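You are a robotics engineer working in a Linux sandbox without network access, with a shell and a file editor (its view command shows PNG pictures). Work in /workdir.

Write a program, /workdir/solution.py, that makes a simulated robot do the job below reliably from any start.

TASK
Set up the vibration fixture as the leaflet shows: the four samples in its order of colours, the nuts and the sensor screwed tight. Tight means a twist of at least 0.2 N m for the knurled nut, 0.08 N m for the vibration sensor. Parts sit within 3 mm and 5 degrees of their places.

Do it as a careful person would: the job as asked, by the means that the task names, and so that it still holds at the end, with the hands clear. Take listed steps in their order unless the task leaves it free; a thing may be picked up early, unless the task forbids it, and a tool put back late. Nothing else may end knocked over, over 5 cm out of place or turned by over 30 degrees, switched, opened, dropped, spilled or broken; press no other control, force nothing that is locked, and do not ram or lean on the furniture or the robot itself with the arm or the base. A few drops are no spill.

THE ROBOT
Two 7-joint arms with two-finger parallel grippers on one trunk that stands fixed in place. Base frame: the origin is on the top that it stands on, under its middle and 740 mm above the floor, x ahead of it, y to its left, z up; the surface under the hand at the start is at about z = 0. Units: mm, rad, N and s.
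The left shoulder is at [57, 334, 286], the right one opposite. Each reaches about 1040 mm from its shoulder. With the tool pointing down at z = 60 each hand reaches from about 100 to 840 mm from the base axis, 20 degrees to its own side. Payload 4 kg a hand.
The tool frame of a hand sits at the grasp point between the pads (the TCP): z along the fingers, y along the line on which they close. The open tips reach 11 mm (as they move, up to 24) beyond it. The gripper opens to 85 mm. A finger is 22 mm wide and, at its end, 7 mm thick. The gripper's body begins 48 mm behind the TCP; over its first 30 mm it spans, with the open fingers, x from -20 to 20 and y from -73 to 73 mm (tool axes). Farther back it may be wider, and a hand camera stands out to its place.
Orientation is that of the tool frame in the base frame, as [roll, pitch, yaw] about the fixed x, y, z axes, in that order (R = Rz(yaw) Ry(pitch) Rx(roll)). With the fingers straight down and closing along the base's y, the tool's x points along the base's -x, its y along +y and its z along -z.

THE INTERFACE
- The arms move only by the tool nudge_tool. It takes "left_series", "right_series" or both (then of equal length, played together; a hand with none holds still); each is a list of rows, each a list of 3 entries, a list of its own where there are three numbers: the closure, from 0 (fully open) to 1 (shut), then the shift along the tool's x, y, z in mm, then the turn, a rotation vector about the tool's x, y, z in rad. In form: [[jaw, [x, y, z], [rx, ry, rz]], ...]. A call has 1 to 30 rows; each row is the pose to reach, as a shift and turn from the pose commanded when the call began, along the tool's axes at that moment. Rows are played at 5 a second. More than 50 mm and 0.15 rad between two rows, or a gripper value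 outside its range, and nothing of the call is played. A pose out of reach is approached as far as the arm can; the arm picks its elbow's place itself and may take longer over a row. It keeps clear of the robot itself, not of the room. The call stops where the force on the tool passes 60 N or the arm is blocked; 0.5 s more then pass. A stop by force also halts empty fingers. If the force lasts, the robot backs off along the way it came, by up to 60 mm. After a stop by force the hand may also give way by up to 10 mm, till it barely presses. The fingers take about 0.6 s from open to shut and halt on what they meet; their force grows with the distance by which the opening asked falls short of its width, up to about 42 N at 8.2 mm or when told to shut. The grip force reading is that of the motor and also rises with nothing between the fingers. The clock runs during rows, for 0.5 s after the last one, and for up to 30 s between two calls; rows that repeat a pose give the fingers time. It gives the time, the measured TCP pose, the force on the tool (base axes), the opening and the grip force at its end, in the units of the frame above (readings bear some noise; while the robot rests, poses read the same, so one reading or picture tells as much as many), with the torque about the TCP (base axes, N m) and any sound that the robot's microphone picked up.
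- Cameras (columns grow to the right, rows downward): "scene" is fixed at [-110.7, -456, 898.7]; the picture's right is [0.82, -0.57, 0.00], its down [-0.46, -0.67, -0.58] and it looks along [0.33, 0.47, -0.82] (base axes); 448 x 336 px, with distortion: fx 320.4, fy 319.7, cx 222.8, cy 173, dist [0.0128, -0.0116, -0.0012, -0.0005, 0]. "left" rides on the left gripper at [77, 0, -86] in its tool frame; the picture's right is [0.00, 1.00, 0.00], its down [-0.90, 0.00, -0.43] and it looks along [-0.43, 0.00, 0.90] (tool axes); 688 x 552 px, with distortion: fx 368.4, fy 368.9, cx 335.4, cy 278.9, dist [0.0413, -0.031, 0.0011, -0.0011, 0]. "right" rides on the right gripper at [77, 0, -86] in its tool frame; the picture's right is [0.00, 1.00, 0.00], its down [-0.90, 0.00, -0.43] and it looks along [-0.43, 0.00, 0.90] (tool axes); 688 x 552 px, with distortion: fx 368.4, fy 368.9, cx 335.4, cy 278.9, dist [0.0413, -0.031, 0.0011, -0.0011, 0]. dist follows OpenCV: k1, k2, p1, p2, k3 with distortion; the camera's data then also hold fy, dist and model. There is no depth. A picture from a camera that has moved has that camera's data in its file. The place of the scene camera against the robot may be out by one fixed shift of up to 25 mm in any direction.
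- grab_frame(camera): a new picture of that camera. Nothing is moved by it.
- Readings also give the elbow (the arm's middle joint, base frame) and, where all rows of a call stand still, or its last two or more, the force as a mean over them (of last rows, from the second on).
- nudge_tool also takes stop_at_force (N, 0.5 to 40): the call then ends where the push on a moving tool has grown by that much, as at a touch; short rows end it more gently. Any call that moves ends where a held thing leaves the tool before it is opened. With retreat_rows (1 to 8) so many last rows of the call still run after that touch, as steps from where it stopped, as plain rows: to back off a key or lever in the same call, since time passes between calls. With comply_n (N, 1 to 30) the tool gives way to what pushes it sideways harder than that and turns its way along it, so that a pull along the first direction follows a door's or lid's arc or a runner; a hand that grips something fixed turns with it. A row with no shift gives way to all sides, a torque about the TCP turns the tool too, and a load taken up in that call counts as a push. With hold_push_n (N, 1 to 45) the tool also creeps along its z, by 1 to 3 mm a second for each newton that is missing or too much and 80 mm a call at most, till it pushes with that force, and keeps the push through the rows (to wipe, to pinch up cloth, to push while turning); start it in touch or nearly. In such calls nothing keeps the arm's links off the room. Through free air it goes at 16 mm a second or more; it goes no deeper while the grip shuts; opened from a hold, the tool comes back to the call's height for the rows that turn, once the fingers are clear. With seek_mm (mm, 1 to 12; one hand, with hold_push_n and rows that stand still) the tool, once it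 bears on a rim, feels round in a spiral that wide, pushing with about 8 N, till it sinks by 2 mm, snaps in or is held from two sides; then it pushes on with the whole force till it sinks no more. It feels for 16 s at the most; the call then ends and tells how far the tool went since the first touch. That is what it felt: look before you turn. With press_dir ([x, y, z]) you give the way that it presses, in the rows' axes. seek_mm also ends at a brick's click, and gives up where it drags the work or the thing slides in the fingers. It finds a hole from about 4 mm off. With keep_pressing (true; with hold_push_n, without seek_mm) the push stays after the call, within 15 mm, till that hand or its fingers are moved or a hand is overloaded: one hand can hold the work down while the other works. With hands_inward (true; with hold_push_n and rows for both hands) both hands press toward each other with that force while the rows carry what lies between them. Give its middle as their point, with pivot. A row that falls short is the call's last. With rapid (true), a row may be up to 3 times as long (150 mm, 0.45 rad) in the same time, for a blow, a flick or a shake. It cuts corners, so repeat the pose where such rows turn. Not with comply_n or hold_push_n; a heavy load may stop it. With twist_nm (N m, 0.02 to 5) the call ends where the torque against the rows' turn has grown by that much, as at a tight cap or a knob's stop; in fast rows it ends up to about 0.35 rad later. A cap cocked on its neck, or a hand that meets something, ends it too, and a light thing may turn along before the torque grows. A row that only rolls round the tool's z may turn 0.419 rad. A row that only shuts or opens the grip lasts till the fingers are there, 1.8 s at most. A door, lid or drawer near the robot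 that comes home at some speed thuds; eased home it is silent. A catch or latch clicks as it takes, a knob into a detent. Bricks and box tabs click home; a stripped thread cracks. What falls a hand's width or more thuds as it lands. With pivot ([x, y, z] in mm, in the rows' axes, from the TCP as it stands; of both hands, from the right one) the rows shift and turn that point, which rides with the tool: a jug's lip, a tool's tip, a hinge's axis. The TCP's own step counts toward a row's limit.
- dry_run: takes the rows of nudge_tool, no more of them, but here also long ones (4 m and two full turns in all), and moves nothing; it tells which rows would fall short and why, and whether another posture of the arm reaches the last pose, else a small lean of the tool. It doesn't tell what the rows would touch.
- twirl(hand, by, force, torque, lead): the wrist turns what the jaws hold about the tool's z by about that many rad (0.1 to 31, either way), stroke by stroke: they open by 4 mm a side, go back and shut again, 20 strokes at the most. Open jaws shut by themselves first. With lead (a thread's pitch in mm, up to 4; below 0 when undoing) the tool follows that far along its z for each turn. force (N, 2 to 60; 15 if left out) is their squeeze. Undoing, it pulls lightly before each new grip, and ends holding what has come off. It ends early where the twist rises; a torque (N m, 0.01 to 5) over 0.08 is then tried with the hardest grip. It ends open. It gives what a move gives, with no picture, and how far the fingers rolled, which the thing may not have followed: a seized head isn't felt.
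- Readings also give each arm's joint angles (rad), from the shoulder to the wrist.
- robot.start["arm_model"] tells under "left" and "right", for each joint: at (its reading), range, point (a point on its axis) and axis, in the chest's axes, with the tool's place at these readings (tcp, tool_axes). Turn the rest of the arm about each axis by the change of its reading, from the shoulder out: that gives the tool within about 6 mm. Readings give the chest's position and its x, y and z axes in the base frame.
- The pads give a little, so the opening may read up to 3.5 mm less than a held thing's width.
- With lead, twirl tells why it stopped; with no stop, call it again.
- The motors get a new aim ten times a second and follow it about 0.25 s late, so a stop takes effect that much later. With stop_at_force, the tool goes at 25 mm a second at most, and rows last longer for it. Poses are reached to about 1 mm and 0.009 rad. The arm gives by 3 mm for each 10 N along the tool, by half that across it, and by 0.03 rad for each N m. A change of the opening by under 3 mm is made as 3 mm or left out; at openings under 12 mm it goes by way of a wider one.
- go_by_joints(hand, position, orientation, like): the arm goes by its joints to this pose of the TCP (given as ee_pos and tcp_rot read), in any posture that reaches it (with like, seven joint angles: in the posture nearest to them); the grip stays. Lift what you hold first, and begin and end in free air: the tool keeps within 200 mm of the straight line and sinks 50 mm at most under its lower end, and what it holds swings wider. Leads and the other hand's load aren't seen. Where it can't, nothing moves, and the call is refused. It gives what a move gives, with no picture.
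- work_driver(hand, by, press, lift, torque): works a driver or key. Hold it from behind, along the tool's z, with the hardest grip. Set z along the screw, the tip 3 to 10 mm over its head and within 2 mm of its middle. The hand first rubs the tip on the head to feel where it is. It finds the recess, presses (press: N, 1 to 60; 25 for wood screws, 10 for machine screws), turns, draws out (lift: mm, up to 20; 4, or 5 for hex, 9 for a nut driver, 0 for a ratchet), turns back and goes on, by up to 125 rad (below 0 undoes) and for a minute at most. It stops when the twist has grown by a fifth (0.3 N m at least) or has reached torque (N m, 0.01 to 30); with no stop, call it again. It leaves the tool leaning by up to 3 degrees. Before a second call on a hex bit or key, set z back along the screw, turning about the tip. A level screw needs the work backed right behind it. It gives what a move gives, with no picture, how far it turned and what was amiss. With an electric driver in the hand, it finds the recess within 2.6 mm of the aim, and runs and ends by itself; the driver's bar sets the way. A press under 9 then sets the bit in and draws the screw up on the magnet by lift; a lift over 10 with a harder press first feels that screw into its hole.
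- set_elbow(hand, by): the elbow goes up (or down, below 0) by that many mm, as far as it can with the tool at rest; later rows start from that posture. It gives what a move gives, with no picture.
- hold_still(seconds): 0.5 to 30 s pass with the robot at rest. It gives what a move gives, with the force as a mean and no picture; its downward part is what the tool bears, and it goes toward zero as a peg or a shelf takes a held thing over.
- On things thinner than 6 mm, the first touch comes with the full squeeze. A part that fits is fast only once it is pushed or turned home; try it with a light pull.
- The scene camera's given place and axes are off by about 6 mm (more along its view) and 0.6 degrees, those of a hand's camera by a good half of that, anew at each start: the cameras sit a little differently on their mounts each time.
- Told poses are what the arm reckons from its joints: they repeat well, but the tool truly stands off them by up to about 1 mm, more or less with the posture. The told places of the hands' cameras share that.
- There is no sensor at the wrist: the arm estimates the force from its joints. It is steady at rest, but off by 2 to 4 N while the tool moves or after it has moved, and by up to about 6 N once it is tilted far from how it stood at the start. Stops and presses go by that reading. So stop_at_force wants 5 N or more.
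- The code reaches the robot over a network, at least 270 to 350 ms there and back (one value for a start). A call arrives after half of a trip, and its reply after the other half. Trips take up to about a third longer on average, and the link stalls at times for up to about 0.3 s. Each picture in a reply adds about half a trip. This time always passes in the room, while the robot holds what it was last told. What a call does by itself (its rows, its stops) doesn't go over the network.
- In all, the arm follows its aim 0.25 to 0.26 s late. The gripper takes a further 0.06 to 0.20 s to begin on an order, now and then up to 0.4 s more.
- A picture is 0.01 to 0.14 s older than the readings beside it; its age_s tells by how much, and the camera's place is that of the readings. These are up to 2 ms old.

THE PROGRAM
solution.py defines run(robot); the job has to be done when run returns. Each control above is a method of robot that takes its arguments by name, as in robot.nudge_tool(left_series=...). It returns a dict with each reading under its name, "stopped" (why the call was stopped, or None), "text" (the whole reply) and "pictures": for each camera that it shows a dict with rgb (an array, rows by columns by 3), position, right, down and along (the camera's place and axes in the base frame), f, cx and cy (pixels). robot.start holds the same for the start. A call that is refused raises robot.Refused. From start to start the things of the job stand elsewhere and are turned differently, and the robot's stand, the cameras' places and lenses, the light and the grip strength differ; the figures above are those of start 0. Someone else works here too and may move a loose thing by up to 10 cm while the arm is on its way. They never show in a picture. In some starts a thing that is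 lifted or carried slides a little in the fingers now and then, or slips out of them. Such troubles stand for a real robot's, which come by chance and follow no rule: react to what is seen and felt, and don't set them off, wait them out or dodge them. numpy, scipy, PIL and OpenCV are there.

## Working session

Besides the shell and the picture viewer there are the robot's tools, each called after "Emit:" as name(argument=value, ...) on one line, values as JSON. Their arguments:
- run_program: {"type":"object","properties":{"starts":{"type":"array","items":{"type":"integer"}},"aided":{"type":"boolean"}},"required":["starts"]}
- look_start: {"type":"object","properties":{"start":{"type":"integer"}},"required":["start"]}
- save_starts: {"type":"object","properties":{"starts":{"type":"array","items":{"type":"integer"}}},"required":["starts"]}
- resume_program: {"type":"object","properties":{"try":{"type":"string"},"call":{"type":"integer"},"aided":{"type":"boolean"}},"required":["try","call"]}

Start 0 reads:
time_s: 0.0
left_ee_pos: [405.8, 216.0, 361.1]
left_tcp_rot: [3.141, 0.0, -3.141]
left_wrist_force: [0.0, 0.0, 0.0]
left_moment: [0.0, 0.0, 0.0]
left_grip_width: 85.3
left_finger_force: 0.0
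left_joint angles: [-0.661, 0.464, -1.501, 1.525, 0.463, 1.58, 2.316]
left_elbow: [197.1, 451.0, 664.8]
right_ee_pos: [418.7, -189.3, 372.8]
right_tcp_rot: [-3.142, 0.002, -3.142]
right_wrist_force: [0.0, 0.0, 0.0]
right_moment: [0.0, 0.0, 0.0]
right_grip_width: 85.3
right_finger_force: 0.0
right_joint angles: [-0.257, 0.255, -0.829, 1.438, 0.188, 1.527, 2.576]
right_elbow: [155.9, -363.0, 694.1]
chest position: [0.0, -0.0, 285.9]
chest axes: [[1.0, 0.0, 0.0], [0.0, 1.0, 0.0], [0.0, 0.0, 1.0]]
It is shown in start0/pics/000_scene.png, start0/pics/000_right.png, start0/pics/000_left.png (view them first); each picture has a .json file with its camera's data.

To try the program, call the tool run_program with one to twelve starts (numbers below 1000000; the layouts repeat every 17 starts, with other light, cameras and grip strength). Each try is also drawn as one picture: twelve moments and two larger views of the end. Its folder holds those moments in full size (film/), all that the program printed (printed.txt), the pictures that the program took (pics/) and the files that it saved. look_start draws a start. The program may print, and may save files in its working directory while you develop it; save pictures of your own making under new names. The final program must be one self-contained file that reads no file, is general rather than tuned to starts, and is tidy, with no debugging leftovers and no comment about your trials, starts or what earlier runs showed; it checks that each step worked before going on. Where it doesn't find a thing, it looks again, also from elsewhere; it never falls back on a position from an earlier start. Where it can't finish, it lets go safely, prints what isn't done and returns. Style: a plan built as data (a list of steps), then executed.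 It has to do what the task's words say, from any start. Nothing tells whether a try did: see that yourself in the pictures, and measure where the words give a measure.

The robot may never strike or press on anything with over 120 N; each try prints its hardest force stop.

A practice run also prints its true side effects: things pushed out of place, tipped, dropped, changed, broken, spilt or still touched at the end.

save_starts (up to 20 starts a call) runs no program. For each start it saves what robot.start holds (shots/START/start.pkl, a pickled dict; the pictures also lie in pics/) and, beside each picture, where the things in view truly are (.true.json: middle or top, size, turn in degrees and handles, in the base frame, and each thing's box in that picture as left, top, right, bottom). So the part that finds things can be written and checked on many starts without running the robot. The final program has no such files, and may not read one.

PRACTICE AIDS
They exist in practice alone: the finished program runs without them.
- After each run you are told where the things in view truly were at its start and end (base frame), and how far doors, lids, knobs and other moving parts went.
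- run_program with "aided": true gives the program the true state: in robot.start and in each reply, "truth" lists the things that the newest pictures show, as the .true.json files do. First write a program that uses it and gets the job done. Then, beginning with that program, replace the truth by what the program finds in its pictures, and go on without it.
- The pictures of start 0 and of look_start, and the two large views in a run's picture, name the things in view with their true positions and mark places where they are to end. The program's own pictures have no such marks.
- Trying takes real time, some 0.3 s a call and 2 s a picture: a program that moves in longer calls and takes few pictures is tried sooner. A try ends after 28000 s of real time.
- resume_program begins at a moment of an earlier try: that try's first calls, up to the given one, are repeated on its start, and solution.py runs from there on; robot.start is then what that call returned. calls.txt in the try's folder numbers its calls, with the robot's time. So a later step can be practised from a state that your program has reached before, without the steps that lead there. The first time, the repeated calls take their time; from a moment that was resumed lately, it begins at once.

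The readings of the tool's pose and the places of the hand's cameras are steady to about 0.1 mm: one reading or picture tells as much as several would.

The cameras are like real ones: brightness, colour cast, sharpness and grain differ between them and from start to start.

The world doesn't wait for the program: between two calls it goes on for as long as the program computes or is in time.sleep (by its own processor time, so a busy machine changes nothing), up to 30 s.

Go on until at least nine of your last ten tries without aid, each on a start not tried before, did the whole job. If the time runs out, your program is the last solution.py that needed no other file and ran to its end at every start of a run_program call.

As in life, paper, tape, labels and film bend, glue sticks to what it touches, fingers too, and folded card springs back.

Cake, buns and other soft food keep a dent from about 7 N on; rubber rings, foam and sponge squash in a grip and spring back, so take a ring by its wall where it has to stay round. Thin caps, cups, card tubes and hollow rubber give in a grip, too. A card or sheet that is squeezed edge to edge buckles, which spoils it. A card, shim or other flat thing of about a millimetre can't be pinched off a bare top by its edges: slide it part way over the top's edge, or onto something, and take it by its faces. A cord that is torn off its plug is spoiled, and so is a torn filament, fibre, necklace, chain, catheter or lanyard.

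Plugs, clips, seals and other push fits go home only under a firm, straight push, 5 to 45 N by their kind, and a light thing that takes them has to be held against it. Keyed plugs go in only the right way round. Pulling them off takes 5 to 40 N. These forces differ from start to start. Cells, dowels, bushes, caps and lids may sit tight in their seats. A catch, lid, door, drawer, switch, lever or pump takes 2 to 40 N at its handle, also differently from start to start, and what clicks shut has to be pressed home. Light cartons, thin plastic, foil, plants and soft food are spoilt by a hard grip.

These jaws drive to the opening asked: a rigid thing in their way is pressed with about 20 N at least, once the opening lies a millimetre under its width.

```bash
cd /workdir; ls -laR . | head -50; cat start0/pics/*.json; nproc; python3 -c "import cv2,scipy,numpy;print(cv2.__version__,scipy.__version__,numpy.__version__)"
```

```text
.:
total 16
drwxr-xr-x  4 agent agent 4096 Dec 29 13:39 .
drwxr-xr-x 22 root  root  4096 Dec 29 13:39 ..
drwxr-xr-x  2 agent agent 4096 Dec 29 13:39 pics
drwxr-xr-x  3 agent agent 4096 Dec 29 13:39 start0

./pics:
total 8
drwxr-xr-x 2 agent agent 4096 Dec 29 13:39 .
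drwxr-xr-x 4 agent agent 4096 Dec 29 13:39 ..

./start0:
total 12
drwxr-xr-x 3 agent agent 4096 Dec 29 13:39 .
drwxr-xr-x 4 agent agent 4096 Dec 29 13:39 ..
drwxr-xr-x 2 agent agent 4096 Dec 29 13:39 pics

./start0/pics:
total 1272
drwxr-xr-x 2 agent agent   4096 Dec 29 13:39 .
drwxr-xr-x 3 agent agent   4096 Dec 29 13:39 ..
-rw-r--r-- 1 agent agent    269 Jan  1  1970 000_left.json
-rw-r--r-- 1 agent agent 568788 Jan  1  1970 000_left.png
-rw-r--r-- 1 agent agent    272 Jan  1  1970 000_right.json
-rw-r--r-- 1 agent agent 472586 Jan  1  1970 000_right.png
-rw-r--r-- 1 agent agent    277 Jan  1  1970 000_scene.json
-rw-r--r-- 1 agent agent 234993 Jan  1  1970 000_scene.png
{"position": [329.8, 216.5, 447.2], "right": [-0.0, 1.0, -0.0004], "down": [0.9032, 0.0002, 0.4292], "along": [0.4292, -0.0003, -0.9032], "f": 368.4, "cx": 335.4, "cy": 278.9, "fy": 368.9, "dist": [0.0413, -0.031, 0.0011, -0.0011, 0], "model": "radial", "age_s": 0.117}{"position": [342.2, -189.3, 458.9], "right": [0.0002, 1.0, -0.0009], "down": [0.9019, 0.0002, 0.4318], "along": [0.4318, -0.0009, -0.9019], "f": 368.4, "cx": 335.4, "cy": 278.9, "fy": 368.9, "dist": [0.0413, -0.031, 0.0011, -0.0011, 0], "model": "radial", "age_s": 0.118}{"position": [-110.7, -456.0, 898.7], "right": [0.8244, -0.5661, 0.0], "down": [-0.4627, -0.6738, -0.5761], "along": [0.3261, 0.4749, -0.8174], "f": 320.4, "cx": 222.8, "cy": 173.0, "fy": 319.7, "dist": [0.0128, -0.0116, -0.0012, -0.0005, 0], "model": "radial", "age_s": 0.122}2
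4.12.0 1.16.1 2.3.5
```

View /workdir/start0/pics/000_scene.png

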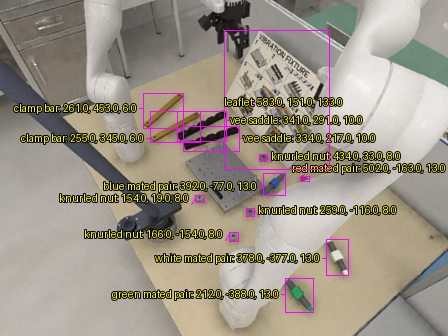

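View /workdir/start0/pics/000_right.png

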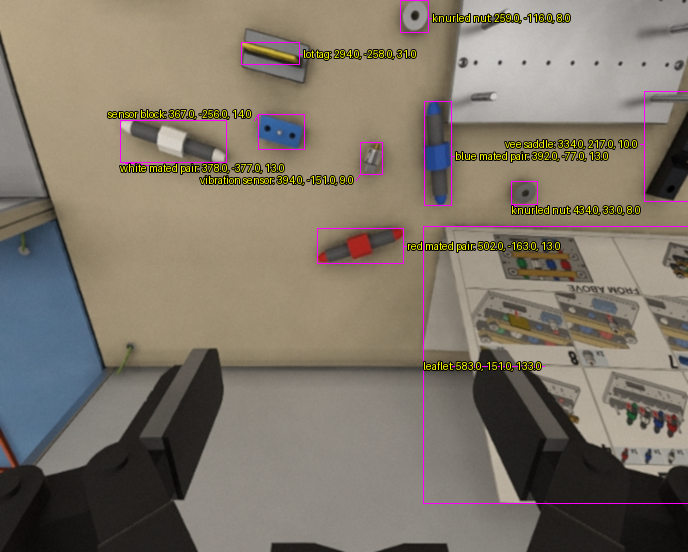

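View /workdir/start0/pics/000_left.png

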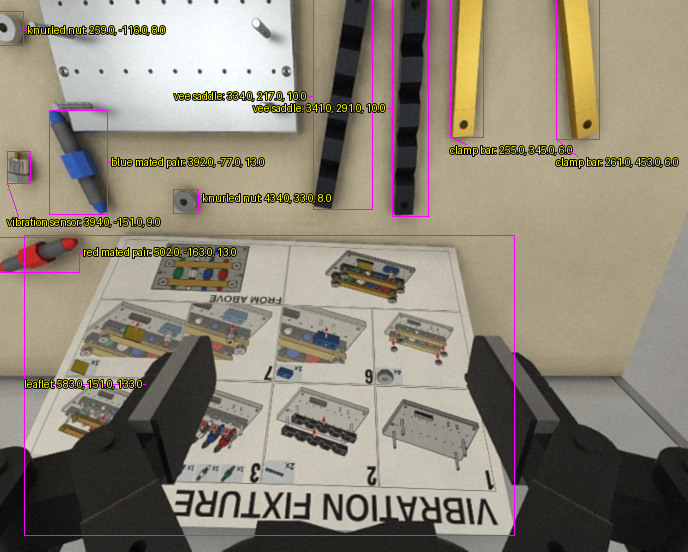

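Emit:
save_starts(starts=[0,1,2,3,4,5,6,7,8,9,10,11,12,13,14,15,16])

```text
shots/0: start.pkl, pics/000_scene.true.json, pics/000_right.true.json, pics/000_left.true.json
shots/1: start.pkl, pics/000_scene.true.json, pics/000_right.true.json, pics/000_left.true.json
shots/2: start.pkl, pics/000_scene.true.json, pics/000_right.true.json, pics/000_left.true.json
shots/3: start.pkl, pics/000_scene.true.json, pics/000_right.true.json, pics/000_left.true.json
shots/4: start.pkl, pics/000_scene.true.json, pics/000_right.true.json, pics/000_left.true.json
shots/5: start.pkl, pics/000_scene.true.json, pics/000_right.true.json, pics/000_left.true.json
shots/6: start.pkl, pics/000_scene.true.json, pics/000_right.true.json, pics/000_left.true.json
shots/7: start.pkl, pics/000_scene.true.json, pics/000_right.true.json, pics/000_left.true.json
shots/8: start.pkl, pics/000_scene.true.json, pics/000_right.true.json, pics/000_left.true.json
shots/9: start.pkl, pics/000_scene.true.json, pics/000_right.true.json, pics/000_left.true.json
shots/10: start.pkl, pics/000_scene.true.json, pics/000_right.true.json, pics/000_left.true.json
shots/11: start.pkl, pics/000_scene.true.json, pics/000_right.true.json, pics/000_left.true.json
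shots/12: start.pkl, pics/000_scene.true.json, pics/000_right.true.json, pics/000_left.true.json
shots/13: start.pkl, pics/000_scene.true.json, pics/000_right.true.json, pics/000_left.true.json
shots/14: start.pkl, pics/000_scene.true.json, pics/000_right.true.json, pics/000_left.true.json
shots/15: start.pkl, pics/000_scene.true.json, pics/000_right.true.json, pics/000_left.true.json
shots/16: start.pkl, pics/000_scene.true.json, pics/000_right.true.json, pics/000_left.true.json
```

```bash
cd /workdir; find . -type f | head -30; cat shots/0/pics/*.true.json 2>/dev/null | head -200
```

```text
./shots/3/start.pkl
./shots/3/pics/000_scene.png
./shots/3/pics/000_left.json
./shots/3/pics/000_left.png
./shots/3/pics/000_scene.json
./shots/3/pics/000_scene.true.json
./shots/3/pics/000_right.true.json
./shots/3/pics/000_right.png
./shots/3/pics/000_left.true.json
./shots/3/pics/000_right.json
./shots/8/start.pkl
./shots/8/pics/000_scene.png
./shots/8/pics/000_left.json
./shots/8/pics/000_left.png
./shots/8/pics/000_scene.json
./shots/8/pics/000_scene.true.json
./shots/8/pics/000_right.true.json
./shots/8/pics/000_right.png
./shots/8/pics/000_left.true.json
./shots/8/pics/000_right.json
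./shots/5/start.pkl
./shots/5/pics/000_scene.png
./shots/5/pics/000_left.json
./shots/5/pics/000_left.png
./shots/5/pics/000_scene.json
./shots/5/pics/000_scene.true.json
./shots/5/pics/000_right.true.json
./shots/5/pics/000_right.png
./shots/5/pics/000_left.true.json
./shots/5/pics/000_right.json
{"time_s": 0.0, "things": [{"name": "vee saddle", "centre": [334.0, 217.0, 10.0], "size": [216.0, 22.0, 20.0], "yaw": -11.0, "tilt": 0, "foot_top_z": [0.0, 20.0], "box": [313, -13, 372, 209]}, {"name": "clamp bar", "centre": [255.0, 345.0, 6.0], "size": [216.0, 22.0, 12.0], "yaw": -175.0, "tilt": 0, "foot_top_z": [0.0, 12.0], "box": [450, -13, 483, 137]}, {"name": "vee saddle", "centre": [341.0, 291.0, 10.0], "size": [216.0, 22.0, 20.0], "yaw": -179.0, "tilt": 0, "foot_top_z": [0.0, 20.0], "box": [392, -12, 428, 216]}, {"name": "clamp bar", "centre": [261.0, 453.0, 6.0], "size": [216.0, 22.0, 12.0], "yaw": 21.0, "tilt": 0, "foot_top_z": [0.0, 12.0], "box": [556, -12, 599, 139]}, {"name": "red mated pair", "centre": [502.0, -163.0, 13.0], "size": [27.0, 114.0, 27.0], "yaw": -161.0, "tilt": 0, "foot_top_z": [0.0, 27.0], "box": [-3, 237, 79, 272]}, {"name": "blue mated pair", "centre": [392.0, -77.0, 13.0], "size": [27.0, 114.0, 27.0], "yaw": -78.0, "tilt": 0, "foot_top_z": [0.0, 27.0], "box": [49, 110, 107, 214]}, {"name": "white mated pair", "centre": [378.0, -377.0, 13.0], "size": [27.0, 114.0, 27.0], "yaw": 162.0, "tilt": 0, "foot_top_z": [0.0, 27.0]}, {"name": "green mated pair", "centre": [212.0, -388.0, 13.0], "size": [27.0, 114.0, 27.0], "yaw": -180.0, "tilt": 0, "foot_top_z": [0.0, 27.0]}, {"name": "sensor block", "centre": [367.0, -256.0, 14.0], "size": [46.0, 24.0, 27.0], "yaw": 75.0, "tilt": 0, "foot_top_z": [0.0, 27.0]}, {"name": "lot tag", "centre": [294.0, -258.0, 31.0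], "size": [50.0, 3.0, 45.0], "yaw": -103.0, "tilt": 0, "foot_top_z": [8.0, 53.0]}, {"name": "knurled nut", "centre": [434.0, 33.0, 8.0], "size": [26.0, 26.0, 15.0], "yaw": 129.0, "tilt": 0, "foot_top_z": [0.0, 15.0], "box": [173, 189, 198, 213]}, {"name": "knurled nut", "centre": [166.0, -154.0, 8.0], "size": [26.0, 26.0, 15.0], "yaw": 117.0, "tilt": 0, "foot_top_z": [0.0, 15.0]}, {"name": "knurled nut", "centre": [154.0, 19.0, 8.0], "size": [26.0, 26.0, 15.0], "yaw": -65.0, "tilt": 0, "foot_top_z": [0.0, 15.0]}, {"name": "knurled nut", "centre": [259.0, -116.0, 8.0], "size": [26.0, 26.0, 15.0], "yaw": 171.0, "tilt": 0, "foot_top_z": [0.0, 15.0], "box": [-10, 11, 23, 45]}, {"name": "vibration sensor", "centre": [394.0, -151.0, 9.0], "size": [19.0, 22.0, 33.0], "yaw": 163.0, "tilt": 92, "foot_top_z": [-1.0, 19.0], "box": [7, 151, 30, 183]}, {"name": "leaflet", "centre": [583.0, 151.0, 133.0], "size": [420.0, 193.0, 265.0], "yaw": -92.0, "tilt": 0, "foot_top_z": [0.0, 265.0], "box": [24, 235, 514, 535]}]}{"time_s": 0.0, "things": [{"name": "vee saddle", "centre": [334.0, 217.0, 10.0], "size": [216.0, 22.0, 20.0], "yaw": -11.0, "tilt": 0, "foot_top_z": [0.0, 20.0], "box": [644, 91, 700, 201]}, {"name": "clamp bar", "centre": [255.0, 345.0, 6.0], "size": [216.0, 22.0, 12.0], "yaw": -175.0, "tilt": 0, "foot_top_z": [0.0, 12.0]}, {"name": "vee saddle", "centre": [341.0, 291.0, 10.0], "size": [216.0, 22.0, 20.0], "yaw": -179.0, "tilt": 0, "foot_top_z": [0.0, 20.0]}, {"name": "clamp bar", "centre": [261.0, 453.0, 6.0], "size": [216.0, 22.0, 12.0], "yaw": 21.0, "tilt": 0, "foot_top_z": [0.0, 12.0]}, {"name": "red mated pair", "centre": [502.0, -163.0, 13.0], "size": [27.0, 114.0, 27.0], "yaw": -161.0, "tilt": 0, "foot_top_z": [0.0, 27.0], "box": [317, 228, 403, 263]}, {"name": "blue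 mated pair", "centre": [392.0, -77.0, 13.0], "size": [27.0, 114.0, 27.0], "yaw": -78.0, "tilt": 0, "foot_top_z": [0.0, 27.0], "box": [424, 101, 451, 205]}, {"name": "white mated pair", "centre": [378.0, -377.0, 13.0], "size": [27.0, 114.0, 27.0], "yaw": 162.0, "tilt": 0, "foot_top_z": [0.0, 27.0], "box": [120, 120, 226, 162]}, {"name": "green mated pair", "centre": [212.0, -388.0, 13.0], "size": [27.0, 114.0, 27.0], "yaw": -180.0, "tilt": 0, "foot_top_z": [0.0, 27.0]}, {"name": "sensor block", "centre": [367.0, -256.0, 14.0], "size": [46.0, 24.0, 27.0], "yaw": 75.0, "tilt": 0, "foot_top_z": [0.0, 27.0], "box": [258, 114, 304, 149]}, {"name": "lot tag", "centre": [294.0, -258.0, 31.0], "size": [50.0, 3.0, 45.0], "yaw": -103.0, "tilt": 0, "foot_top_z": [8.0, 53.0], "box": [241, 42, 299, 64]}, {"name": "knurled nut", "centre": [434.0, 33.0, 8.0], "size": [26.0, 26.0, 15.0], "yaw": 129.0, "tilt": 0, "foot_top_z": [0.0, 15.0], "box": [511, 181, 537, 204]}, {"name": "knurled nut", "centre": [166.0, -154.0, 8.0], "size": [26.0, 26.0, 15.0], "yaw": 117.0, "tilt": 0, "foot_top_z": [0.0, 15.0]}, {"name": "knurled nut", "centre": [154.0, 19.0, 8.0], "size": [26.0, 26.0, 15.0], "yaw": -65.0, "tilt": 0, "foot_top_z": [0.0, 15.0]}, {"name": "knurled nut", "centre": [259.0, -116.0, 8.0], "size": [26.0, 26.0, 15.0], "yaw": 171.0, "tilt": 0, "foot_top_z": [0.0, 15.0], "box": [400, 0, 428, 32]}, {"name": "vibration sensor", "centre": [394.0, -151.0, 9.0], "size": [19.0, 22.0, 33.0], "yaw": 163.0, "tilt": 92, "foot_top_z": [-1.0, 19.0], "box": [360, 142, 382, 174]}, {"name": "leaflet", "centre": [583.0, 151.0, 133.0], "size": [420.0, 193.0, 265.0], "yaw": -92.0, "tilt": 0, "foot_top_z": [0.0, 265.0], "box": [423, 226, 700, 503]}]}{"time_s": 0.0, "things": [{"name": "vee saddle", "centre":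 [334.0, 217.0, 10.0], "size": [216.0, 22.0, 20.0], "yaw": -11.0, "tilt": 0, "foot_top_z": [0.0, 20.0], "box": [183, 126, 239, 151]}, {"name": "clamp bar", "centre": [255.0, 345.0, 6.0], "size": [216.0, 22.0, 12.0], "yaw": -175.0, "tilt": 0, "foot_top_z": [0.0, 12.0], "box": [150, 111, 200, 142]}, {"name": "vee saddle", "centre": [341.0, 291.0, 10.0], "size": [216.0, 22.0, 20.0], "yaw": -179.0, "tilt": 0, "foot_top_z": [0.0, 20.0], "box": [177, 111, 226, 141]}, {"name": "clamp bar", "centre": [261.0, 453.0, 6.0], "size": [216.0, 22.0, 12.0], "yaw": 21.0, "tilt": 0, "foot_top_z": [0.0, 12.0], "box": [143, 93, 183, 128]}, {"name": "red mated pair", "centre": [502.0, -163.0, 13.0], "size": [27.0, 114.0, 27.0], "yaw": -161.0, "tilt": 0, "foot_top_z": [0.0, 27.0], "box": [300, 176, 309, 181]}, {"name": "blue mated pair", "centre": [392.0, -77.0, 13.0], "size": [27.0, 114.0, 27.0], "yaw": -78.0, "tilt": 0, "foot_top_z": [0.0, 27.0], "box": [263, 173, 285, 195]}, {"name": "white mated pair", "centre": [378.0, -377.0, 13.0], "size": [27.0, 114.0, 27.0], "yaw": 162.0, "tilt": 0, "foot_top_z": [0.0, 27.0], "box": [326, 239, 348, 275]}, {"name": "green mated pair", "centre": [212.0, -388.0, 13.0], "size": [27.0, 114.0, 27.0], "yaw": -180.0, "tilt": 0, "foot_top_z": [0.0, 27.0], "box": [285, 278, 313, 312]}, {"name": "sensor block", "centre": [367.0, -256.0, 14.0], "size": [46.0, 24.0, 27.0], "yaw": 75.0, "tilt": 0, "foot_top_z": [0.0, 27.0]}, {"name": "lot tag", "centre": [294.0, -258.0, 31.0], "size": [50.0, 3.0, 45.0], "yaw": -103.0, "tilt": 0, "foot_top_z": [8.0, 53.0]}, {"name": "knurled nut", "centre": [434.0, 33.0, 8.0], "size": [26.0, 26.0, 15.0], "yaw": 129.0, "tilt": 0, "foot_top_z": [0.0, 15.0], "box": [259, 154, 267, 161]}, {"name": "knurled nut", "centre": [166.0, -154.0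, 8.0], "size": [26.0, 26.0, 15.0], "yaw": 117.0, "tilt": 0, "foot_top_z": [0.0, 15.0], "box": [229, 232, 238, 241]}, {"name": "knurled nut", "centre": [154.0, 19.0, 8.0], "size": [26.0, 26.0, 15.0], "yaw": -65.0, "tilt": 0, "foot_top_z": [0.0, 15.0], "box": [195, 195, 204, 202]}, {"name": "knurled nut", "centre": [259.0, -116.0, 8.0], "size": [26.0, 26.0, 15.0], "yaw": 171.0, "tilt": 0, "foot_top_z": [0.0, 15.0], "box": [246, 208, 254, 216]}, {"name": "vibration sensor", "centre": [394.0, -151.0, 9.0], "size": [19.0, 22.0, 33.0], "yaw": 163.0, "tilt": 92, "foot_top_z": [-1.0, 19.0]}, {"name": "leaflet", "centre": [583.0, 151.0, 133.0], "size": [420.0, 193.0, 265.0], "yaw": -92.0, "tilt": 0, "foot_top_z": [0.0, 265.0], "box": [224, 30, 329, 169]}]}
```

```bash
cd /workdir; mkdir -p dev; cat > dev/tab.py <<'E'
import json,pickle,glob
for s in range(17):
    st=pickle.load(open(f'shots/{s}/start.pkl','rb'))
    seen={}
    for c in ['scene','left','right']:
        for t in json.load(open(f'shots/{s}/pics/000_{c}.true.json'))['things']:
            seen[(t['name'],tuple(t['centre']))]=t
    print('start',s,st['left_ee_pos'],st['right_ee_pos'], st['pictures']['scene']['position'])
    for k,t in sorted(seen.items()):
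        print('   ',t['name'],t['centre'],t['size'],t['yaw'],t['tilt'],{k:v for k,v in t.items() if k not in('name','centre','size','yaw','tilt','box','foot_top_z')})
E
python3 dev/tab.py | head -150; python3 -c "
import pickle
st=pickle.load(open('shots/0/start.pkl','rb'))
for k,v in st.items():
    if k!='pictures': print(k,v)
print({k:(v if k!='rgb' else v.shape) for k,v in st['pictures']['left'].items()})
"
```

```text
start 0 [405.8, 216.0, 361.1] [418.7, -189.3, 372.8] [-110.7 -456.   898.7]
    blue mated pair [392.0, -77.0, 13.0] [27.0, 114.0, 27.0] -78.0 0 {}
    clamp bar [255.0, 345.0, 6.0] [216.0, 22.0, 12.0] -175.0 0 {}
    clamp bar [261.0, 453.0, 6.0] [216.0, 22.0, 12.0] 21.0 0 {}
    green mated pair [212.0, -388.0, 13.0] [27.0, 114.0, 27.0] -180.0 0 {}
    knurled nut [154.0, 19.0, 8.0] [26.0, 26.0, 15.0] -65.0 0 {}
    knurled nut [166.0, -154.0, 8.0] [26.0, 26.0, 15.0] 117.0 0 {}
    knurled nut [259.0, -116.0, 8.0] [26.0, 26.0, 15.0] 171.0 0 {}
    knurled nut [434.0, 33.0, 8.0] [26.0, 26.0, 15.0] 129.0 0 {}
    leaflet [583.0, 151.0, 133.0] [420.0, 193.0, 265.0] -92.0 0 {}
    lot tag [294.0, -258.0, 31.0] [50.0, 3.0, 45.0] -103.0 0 {}
    red mated pair [502.0, -163.0, 13.0] [27.0, 114.0, 27.0] -161.0 0 {}
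    sensor block [367.0, -256.0, 14.0] [46.0, 24.0, 27.0] 75.0 0 {}
    vee saddle [334.0, 217.0, 10.0] [216.0, 22.0, 20.0] -11.0 0 {}
    vee saddle [341.0, 291.0, 10.0] [216.0, 22.0, 20.0] -179.0 0 {}
    vibration sensor [394.0, -151.0, 9.0] [19.0, 22.0, 33.0] 163.0 92 {}
    white mated pair [378.0, -377.0, 13.0] [27.0, 114.0, 27.0] 162.0 0 {}
start 1 [405.2, 217.2, 358.7] [502.1, -207.8, 277.9] [-493.6 1071.9 1277.8]
    blue mated pair [425.0, -198.0, 13.0] [27.0, 114.0, 27.0] 176.0 0 {}
    clamp bar [288.0, 352.0, 6.0] [216.0, 22.0, 12.0] -2.0 0 {}
    clamp bar [324.0, 446.0, 6.0] [216.0, 22.0, 12.0] 5.0 0 {}
    green mated pair [315.0, -162.0, 13.0] [27.0, 114.0, 27.0] -31.0 0 {}
    knurled nut [135.0, -257.0, 8.0] [26.0, 26.0, 15.0] -113.0 0 {}
    knurled nut [141.0, -349.0, 8.0] [26.0, 26.0, 15.0] -98.0 0 {}
    knurled nut [146.0, -110.0, 8.0] [26.0, 26.0, 15.0] -84.0 0 {}
    knurled nut [433.0, -48.0, 8.0] [26.0, 26.0, 15.0] -55.0 0 {}
    lot tag [447.0, -319.0, 31.0] [50.0, 3.0, 45.0] -82.0 0 {}
    red mated pair [377.0, -396.0, 13.0] [27.0, 114.0, 27.0] 85.0 0 {}
    sensor block [29.0, -188.0, 14.0] [46.0, 24.0, 27.0] 172.0 0 {}
    tag holder [447.0, -319.0, 12.0] [68.0, 36.0, 23.0] -82.0 0 {}
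    vee saddle [241.0, 301.0, 10.0] [216.0, 22.0, 20.0] -1.0 0 {}
    vee saddle [274.0, 233.0, 10.0] [216.0, 22.0, 20.0] -15.0 0 {}
    vibration sensor [100.0, 4.0, 9.0] [19.0, 22.0, 33.0] -113.0 92 {}
    white mated pair [310.0, -322.0, 13.0] [27.0, 114.0, 27.0] -86.0 0 {}
start 2 [459.9, -4.6, 376.0] [64.5, -801.3, 287.4] [-344.2  499.5 1171.7]
    blue mated pair [356.0, -337.0, 13.0] [27.0, 114.0, 27.0] -99.0 0 {}
    clamp bar [80.0, 195.0, 6.0] [216.0, 22.0, 12.0] -38.0 0 {}
    clamp bar [170.0, 84.0, 6.0] [216.0, 22.0, 12.0] 2.0 0 {}
    green mated pair [440.0, -580.0, 13.0] [27.0, 114.0, 27.0] 158.0 0 {}
    knurled nut [91.0, -199.0, 8.0] [26.0, 26.0, 15.0] 92.0 0 {}
    knurled nut [103.0, -95.0, 8.0] [26.0, 26.0, 15.0] 147.0 0 {}
    knurled nut [114.0, -580.0, 8.0] [26.0, 26.0, 15.0] -1.0 0 {}
    leaflet [537.0, -54.0, 133.0] [420.0, 193.0, 265.0] -88.0 0 {}
    lot tag [354.0, -480.0, 31.0] [50.0, 3.0, 45.0] -106.0 0 {}
    red mated pair [181.0, -498.0, 13.0] [27.0, 114.0, 27.0] -113.0 0 {}
    sensor block [343.0, -573.0, 14.0] [46.0, 24.0, 27.0] -108.0 0 {}
    vee saddle [310.0, -11.0, 10.0] [216.0, 22.0, 20.0] -5.0 0 {}
    vee saddle [345.0, -167.0, 10.0] [216.0, 22.0, 20.0] -92.0 0 {}
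    vibration sensor [6.0, -489.0, 9.0] [19.0, 22.0, 33.0] 136.0 92 {}
    white mated pair [215.0, -633.0, 13.0] [27.0, 114.0, 27.0] 35.0 0 {}
start 3 [419.8, 187.6, 337.3] [426.9, -171.9, 369.8] [-289.3 -580.   882.3]
    blue mated pair [147.0, 44.0, 13.0] [27.0, 114.0, 27.0] 46.0 0 {}
    clamp bar [241.0, 361.0, 6.0] [216.0, 22.0, 12.0] -8.0 0 {}
    clamp bar [409.0, 475.0, 6.0] [216.0, 22.0, 12.0] 153.0 0 {}
    green mated pair [174.0, -176.0, 13.0] [27.0, 114.0, 27.0] 170.0 0 {}
    knurled nut [326.0, -151.0, 8.0] [26.0, 26.0, 15.0] 20.0 0 {}
    knurled nut [332.0, -282.0, 8.0] [26.0, 26.0, 15.0] 18.0 0 {}
    knurled nut [366.0, -211.0, 8.0] [26.0, 26.0, 15.0] -106.0 0 {}
    knurled nut [424.0, -65.0, 8.0] [26.0, 26.0, 15.0] 10.0 0 {}
    leaflet [577.0, 117.0, 133.0] [420.0, 193.0, 265.0] -90.0 0 {}
    lot tag [379.0, -353.0, 31.0] [50.0, 3.0, 45.0] -82.0 0 {}
    red mated pair [189.0, -363.0, 13.0] [27.0, 114.0, 27.0] 72.0 0 {}
    sensor block [436.0, -205.0, 14.0] [46.0, 24.0, 27.0] 31.0 0 {}
    vee saddle [197.0, 234.0, 10.0] [216.0, 22.0, 20.0] 11.0 0 {}
    vee saddle [394.0, 171.0, 10.0] [216.0, 22.0, 20.0] -80.0 0 {}
    vibration sensor [321.0, -85.0, 9.0] [19.0, 22.0, 33.0] 30.0 92 {}
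    white mated pair [24.0, -171.0, 13.0] [27.0, 114.0, 27.0] 62.0 0 {}
start 4 [447.6, 104.5, 290.3] [395.3, -235.2, 375.9] [-358.2 -711.1 1002.7]
    blue mated pair [23.0, -165.0, 13.0] [27.0, 114.0, 27.0] 162.0 0 {}
    clamp bar [209.0, 484.0, 6.0] [216.0, 22.0, 12.0] -43.0 0 {}
    clamp bar [250.0, 352.0, 6.0] [216.0, 22.0, 12.0] 7.0 0 {}
    green mated pair [258.0, -208.0, 13.0] [27.0, 114.0, 27.0] 90.0 0 {}
    knurled nut [124.0, -105.0, 8.0] [26.0, 26.0, 15.0] 58.0 0 {}
    knurled nut [154.0, -11.0, 8.0] [26.0, 26.0, 15.0] -4.0 0 {}
    knurled nut [253.0, -290.0, 8.0] [26.0, 26.0, 15.0] -53.0 0 {}
    knurled nut [330.0, -374.0, 8.0] [26.0, 26.0, 15.0] -165.0 0 {}
    leaflet [578.0, 182.0, 133.0] [420.0, 193.0, 265.0] -88.0 0 {}
    lot tag [367.0, -281.0, 31.0] [50.0, 3.0, 45.0] -61.0 0 {}
    red mated pair [552.0, -300.0, 13.0] [27.0, 114.0, 27.0] -30.0 0 {}
    sensor block [194.0, -291.0, 14.0] [46.0, 24.0, 27.0] -64.0 0 {}
    vee saddle [297.0, 284.0, 10.0] [216.0, 22.0, 20.0] 0.0 0 {}
    vee saddle [417.0, 59.0, 10.0] [216.0, 22.0, 20.0] 79.0 0 {}
    vibration sensor [322.0, -93.0, 9.0] [19.0, 22.0, 33.0] 75.0 92 {}
    white mated pair [449.0, -182.0, 13.0] [27.0, 114.0, 27.0] 11.0 0 {}
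start 5 [399.9, 227.1, 360.8] [502.3, -206.6, 280.1] [-625.4 1121.1 1138.4]
    blue mated pair [33.0, -177.0, 13.0] [27.0, 114.0, 27.0] -40.0 0 {}
    clamp bar [229.0, 444.0, 6.0] [216.0, 22.0, 12.0] -165.0 0 {}
    clamp bar [321.0, 346.0, 6.0] [216.0, 22.0, 12.0] -1.0 0 {}
    green mated pair [381.0, -395.0, 13.0] [27.0, 114.0, 27.0] -72.0 0 {}
    knurled nut [77.0, -25.0, 8.0] [26.0, 26.0, 15.0] -83.0 0 {}
    knurled nut [116.0, 36.0, 8.0] [26.0, 26.0, 15.0] 28.0 0 {}
    knurled nut [253.0, -315.0, 8.0] [26.0, 26.0, 15.0] 115.0 0 {}
    knurled nut [406.0, -92.0, 8.0] [26.0, 26.0, 15.0] 107.0 0 {}
    lot tag [390.0, -300.0, 31.0] [50.0, 3.0, 45.0] -80.0 0 {}
    red mated pair [277.0, -201.0, 13.0] [27.0, 114.0, 27.0] -16.0 0 {}
    sensor block [405.0, 136.0, 14.0] [46.0, 24.0, 27.0] 154.0 0 {}
    tag holder [390.0, -300.0, 12.0] [68.0, 36.0, 23.0] -80.0 0 {}
    vee saddle [189.0, 212.0, 10.0] [216.0, 22.0, 20.0] 178.0 0 {}
    vee saddle [272.0, 285.0, 10.0] [216.0, 22.0, 20.0] -1.0 0 {}
    vibration sensor [136.0, -263.0, 9.0] [19.0, 22.0, 33.0] 55.0 92 {}
    white mated pair [482.0, -281.0, 13.0] [27.0, 114.0, 27.0] -176.0 0 {}
start 6 [519.7, 301.6, 267.3] [454.6, -72.1, 357.7] [-671.6  -61.3 1099.4]
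    blue mated pair [151.0, 235.0, 13.0] [27.0, 114.0, 27.0] -131.0 0 {}
    clamp bar [488.0, 300.0, 6.0] [216.0, 22.0, 12.0] -25.0 0 {}
    clamp bar [708.0, 405.0, 6.0] [216.0, 22.0, 12.0] -57.0 0 {}
    green mated pair [-53.0, 120.0, 13.0] [27.0, 114.0, 27.0] 116.0 0 {}
    knurled nut [20.0, 239.0, 8.0] [26.0, 26.0, 15.0] -173.0 0 {}
    knurled nut [106.0, 104.0, 8.0] [26.0, 26.0, 15.0] 130.0 0 {}
    knurled nut [280.0, -159.0, 8.0] [26.0, 26.0, 15.0] 133.0 0 {}
    leaflet [527.0, -46.0, 133.0] [420.0, 193.0, 265.0] -128.0 0 {}
    lot tag [123.0, -222.0, 31.0] [50.0, 3.0, 45.0] -154.0 0 {}
    red mated pair [-71.0, -182.0, 13.0] [27.0, 114.0, 27.0] 32.0 0 {}
    sensor block [353.0, 6.0, 14.0] [46.0, 24.0, 27.0] 28.0 0 {}
    vee saddle [396.0, 267.0, 10.0] [216.0, 22.0, 20.0] -51.0 0 {}
    vee saddle [671.0, 289.0, 10.0] [216.0, 22.0, 20.0] -32.0 0 {}
    vibration sensor [48.0, -137.0, 9.0] [19.0, 22.0, 33.0] -30.0 92 {}
    white mated pair [109.0, -65.0, 13.0] [27.0, 114.0, 27.0] 172.0 0 {}
start 7 [449.7, 96.2, 308.5] [474.1, -265.5, 347.2] [-391.6  649.7 1192.2]
    blue mated pair [214.0, -314.0, 13.0] [27.0, 114.0, 27.0] 142.0 0 {}
    clamp bar [286.0, 486.0, 6.0] [216.0, 22.0, 12.0] -161.0 0 {}
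    clamp bar [327.0, 333.0, 6.0] [216.0, 22.0, 12.0] 0.0 0 {}
    green mated pair [355.0, -170.0, 13.0] [27.0, 114.0, 27.0] -75.0 0 {}
    knurled nut [-7.0, -259.0, 8.0] [26.0, 26.0, 15.0] -30.0 0 {}
    knurled nut [116.0, -60.0, 8.0] [26.0, 26.0, 15.0] -40.0 0 {}
    knurled nut [401.0, -87.0, 8.0] [26.0, 26.0, 15.0] 100.0 0 {}
    knurled nut [404.0, -31.0, 8.0] [26.0, 26.0, 15.0] 132.0 0 {}
    leaflet [574.0, 142.0, 133.0] [420.0, 193.0, 265.0] -88.0 0 {}
    lot tag [337.0, -297.0, 31.0] [50.0, 3.0, 45.0] -63.0 0 {}
    red mated pair [252.0, -180.0, 13.0] [27.0, 114.0, 27.0] -11.0 0 {}
    sensor block [428.0, 115.0, 14.0] [46.0, 24.0, 27.0] 58.0 0 {}
    vee saddle [234.0, 208.0, 10.0] [216.0, 22.0, 20.0] -163.0 0 {}
    vee saddle [321.0, 293.0, 10.0] [216.0, 22.0, 20.0] 0.0 0 {}
    vibration sensor [406.0, -334.0, 9.0] [19.0, 22.0, 33.0] 137.0 92 {}
    white mated pair [280.0, -435.0, 13.0] [27.0, 114.0, 27.0] 97.0 0 {}
start 8 [427.3, 412.6, 373.4] [376.1, -1.7, 268.0] [-488.3 -505.3 1200.5]
    blue mated pair [324.0, -242.0, 13.0] [27.0, 114.0, 27.0] 164.0 0 {}
    clamp bar [258.0, 581.0, 6.0] [216.0, 22.0, 12.0] -13.0 0 {}
    clamp bar [281.0, 408.0, 6.0] [216.0, 22.0, 12.0] -3.0 0 {}
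    green mated pair [211.0, -107.0, 13.0] [27.0, 114.0, 27.0] -77.0 0 {}
    knurled nut [136.0, -219.0, 8.0] [26.0, 26.0, 15.0] 114.0 0 {}
    knurled nut [355.0, 6.0, 8.0] [26.0, 26.0, 15.0] -103.0 0 {}
    knurled nut [361.0, 67.0, 8.0] [26.0, 26.0, 15.0] -178.0 0 {}
    leaflet [524.0, 199.0, 133.0] [420.0, 193.0, 265.0] -91.0 0 {}
    lot tag [246.0, -227.0, 31.0] [50.0, 3.0, 45.0] -68.0 0 {}
    red mated pair [43.0, -130.0, 13.0] [27.0, 114.0, 27.0] -144.0 0 {}
    sensor block [371.0, 128.0, 14.0] [46.0, 24.0, 27.0] 160.0 0 {}
    tag holder [246.0, -227.0, 12.0] [68.0, 36.0, 23.0] -68.0 0 {}
    vee saddle [237.0, 268.0, 10.0] [216.0, 22.0, 20.0] 159.0 0 {}
    vee saddle [260.0, 341.0, 10.0] [216.0, 22.0, 20.0] 0.0 0 {}
    vibration sensor [276.0, -398.0, 9.0] [19.0, 22.0, 33.0] -86.0 92 {}
stopped None
text time_s: 0.0
left_ee_pos: [405.8, 216.0, 361.1]
left_tcp_rot: [3.141, 0.0, -3.141]
left_wrist_force: [0.0, 0.0, 0.0]
left_moment: [0.0, 0.0, 0.0]
left_grip_width: 85.3
left_finger_force: 0.0
left_joint angles: [-0.661, 0.464, -1.501, 1.525, 0.463, 1.58, 2.316]
left_elbow: [197.1, 451.0, 664.8]
right_ee_pos: [418.7, -189.3, 372.8]
right_tcp_rot: [-3.142, 0.002, -3.142]
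right_wrist_force: [0.0, 0.0, 0.0]
right_moment: [0.0, 0.0, 0.0]
right_grip_width: 85.3
right_finger_force: 0.0
right_joint angles: [-0.257, 0.255, -0.829, 1.438, 0.188, 1.527, 2.576]
right_elbow: [155.9, -363.0, 694.1]
chest position: [0.0, -0.0, 285.9]
chest axes: [[1.0, 0.0, 0.0], [0.0, 1.0, 0.0], [0.0, 0.0, 1.0]]
time_s 0.0
left_ee_pos [405.8, 216.0, 361.1]
left_tcp_rot [3.141, 0.0, -3.141]
left_wrist_force [0.0, 0.0, 0.0]
left_moment [0.0, 0.0, 0.0]
left_grip_width 85.3
left_finger_force 0.0
left_joint angles [-0.661, 0.464, -1.501, 1.525, 0.463, 1.58, 2.316]
left_elbow [197.1, 451.0, 664.8]
right_ee_pos [418.7, -189.3, 372.8]
right_tcp_rot [-3.142, 0.002, -3.142]
right_wrist_force [0.0, 0.0, 0.0]
right_moment [0.0, 0.0, 0.0]
right_grip_width 85.3
right_finger_force 0.0
right_joint angles [-0.257, 0.255, -0.829, 1.438, 0.188, 1.527, 2.576]
right_elbow [155.9, -363.0, 694.1]
chest position [0.0, -0.0, 285.9]
chest axes [[1.0, 0.0, 0.0], [0.0, 1.0, 0.0], [0.0, 0.0, 1.0]]
arm_model {'left': {'at': [-0.66235, 0.46443, -1.50011, 1.52577, 0.46251, 1.57987, 2.31605], 'range': [[-3.05433, 3.05433], [-2.19911, 2.19911], [-3.05433, 3.05433], [0.03491, 2.53073], [-3.05433, 3.05433], [-2.04204, 2.04204], [-3.05433, 3.05433]], 'point': [[60.0, 330.0, -128.3], [56.7, 334.2, 0.0], [127.1, 397.2, 188.1], [197.2, 451.3, 379.1], [334.4, 294.3, 383.7], [406.1, 216.4, 384.7], [405.9, 216.2, 217.2]], 'axis': [[0.0, 0.0, -1.0], [-0.6149, 0.7886, 0.0], [0.3533, 0.2754, 0.8941], [0.6599, 0.604, -0.4468], [0.6784, -0.7347, 0.0087], [0.7347, 0.6784, -0.0007], [-0.0007, -0.0002, -1.0]], 'slides': [False, False, False, False, False, False, False], 'tcp': [405.8, 216.2, 75.2], 'tool_axes': [[-1.0, -0.0003, 0.0007], [-0.0003, 1.0, -0.0002], [-0.0007, -0.0002, -1.0]]}, 'right': {'at': [-0.25621,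 0.25482, -0.82973, 1.43902, 0.18902, 1.52769, 2.57646], 'range': [[-3.05433, 3.05433], [-2.19911, 2.19911], [-3.05433, 3.05433], [0.03491, 2.53073], [-3.05433, 3.05433], [-2.04204, 2.04204], [-3.05433, 3.05433]], 'point': [[60.0, -330.0, -128.3], [58.6, -335.2, 0.0], [108.3, -354.8, 203.6], [156.3, -362.9, 408.4], [328.9, -246.1, 400.9], [418.2, -189.3, 396.5], [418.5, -189.3, 229.1]], 'axis': [[0.0, 0.0, 1.0], [0.2534, 0.9674, 0.0], [-0.2439, 0.0639, -0.9677], [-0.5195, 0.834, 0.186], [-0.8439, -0.5349, 0.0416], [-0.5354, 0.8446, -0.0018], [-0.0023, 0.0007, 1.0]], 'slides': [False, False, False, False, False, False, False], 'tcp': [418.8, -189.4, 87.0], 'tool_axes': [[-1.0, 0.0001, -0.0023], [0.0001, 1.0, -0.0007], [0.0023, -0.0007, -1.0]]}}
{'position': array([329.8, 216.5, 447.2]), 'right': array([-0.e+00,  1.e+00, -4.e-04]), 'down': array([9.032e-01, 2.000e-04, 4.292e-01]), 'along': array([ 4.292e-01, -3.000e-04, -9.032e-01]), 'f': 368.4, 'cx': 335.4, 'cy': 278.9, 'fy': 368.9, 'dist': array([ 0.0413, -0.031 ,  0.0011, -0.0011,  0.    ]), 'model': 'radial', 'age_s': 0.117, 'rgb': (552, 688, 3)}Exception ignored on flushing sys.stdout:
BrokenPipeError: [Errno 32] Broken pipe
```

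```bash
cd /workdir; python3 -c "
from PIL import Image
W=Image.new('RGB',(448*4,336*5))
for s in range(17):
    W.paste(Image.open(f'shots/{s}/pics/000_scene.png'),((s%4)*448,(s//4)*336))
W.save('dev/scenes.png')
"
```

```text
(no output)
```

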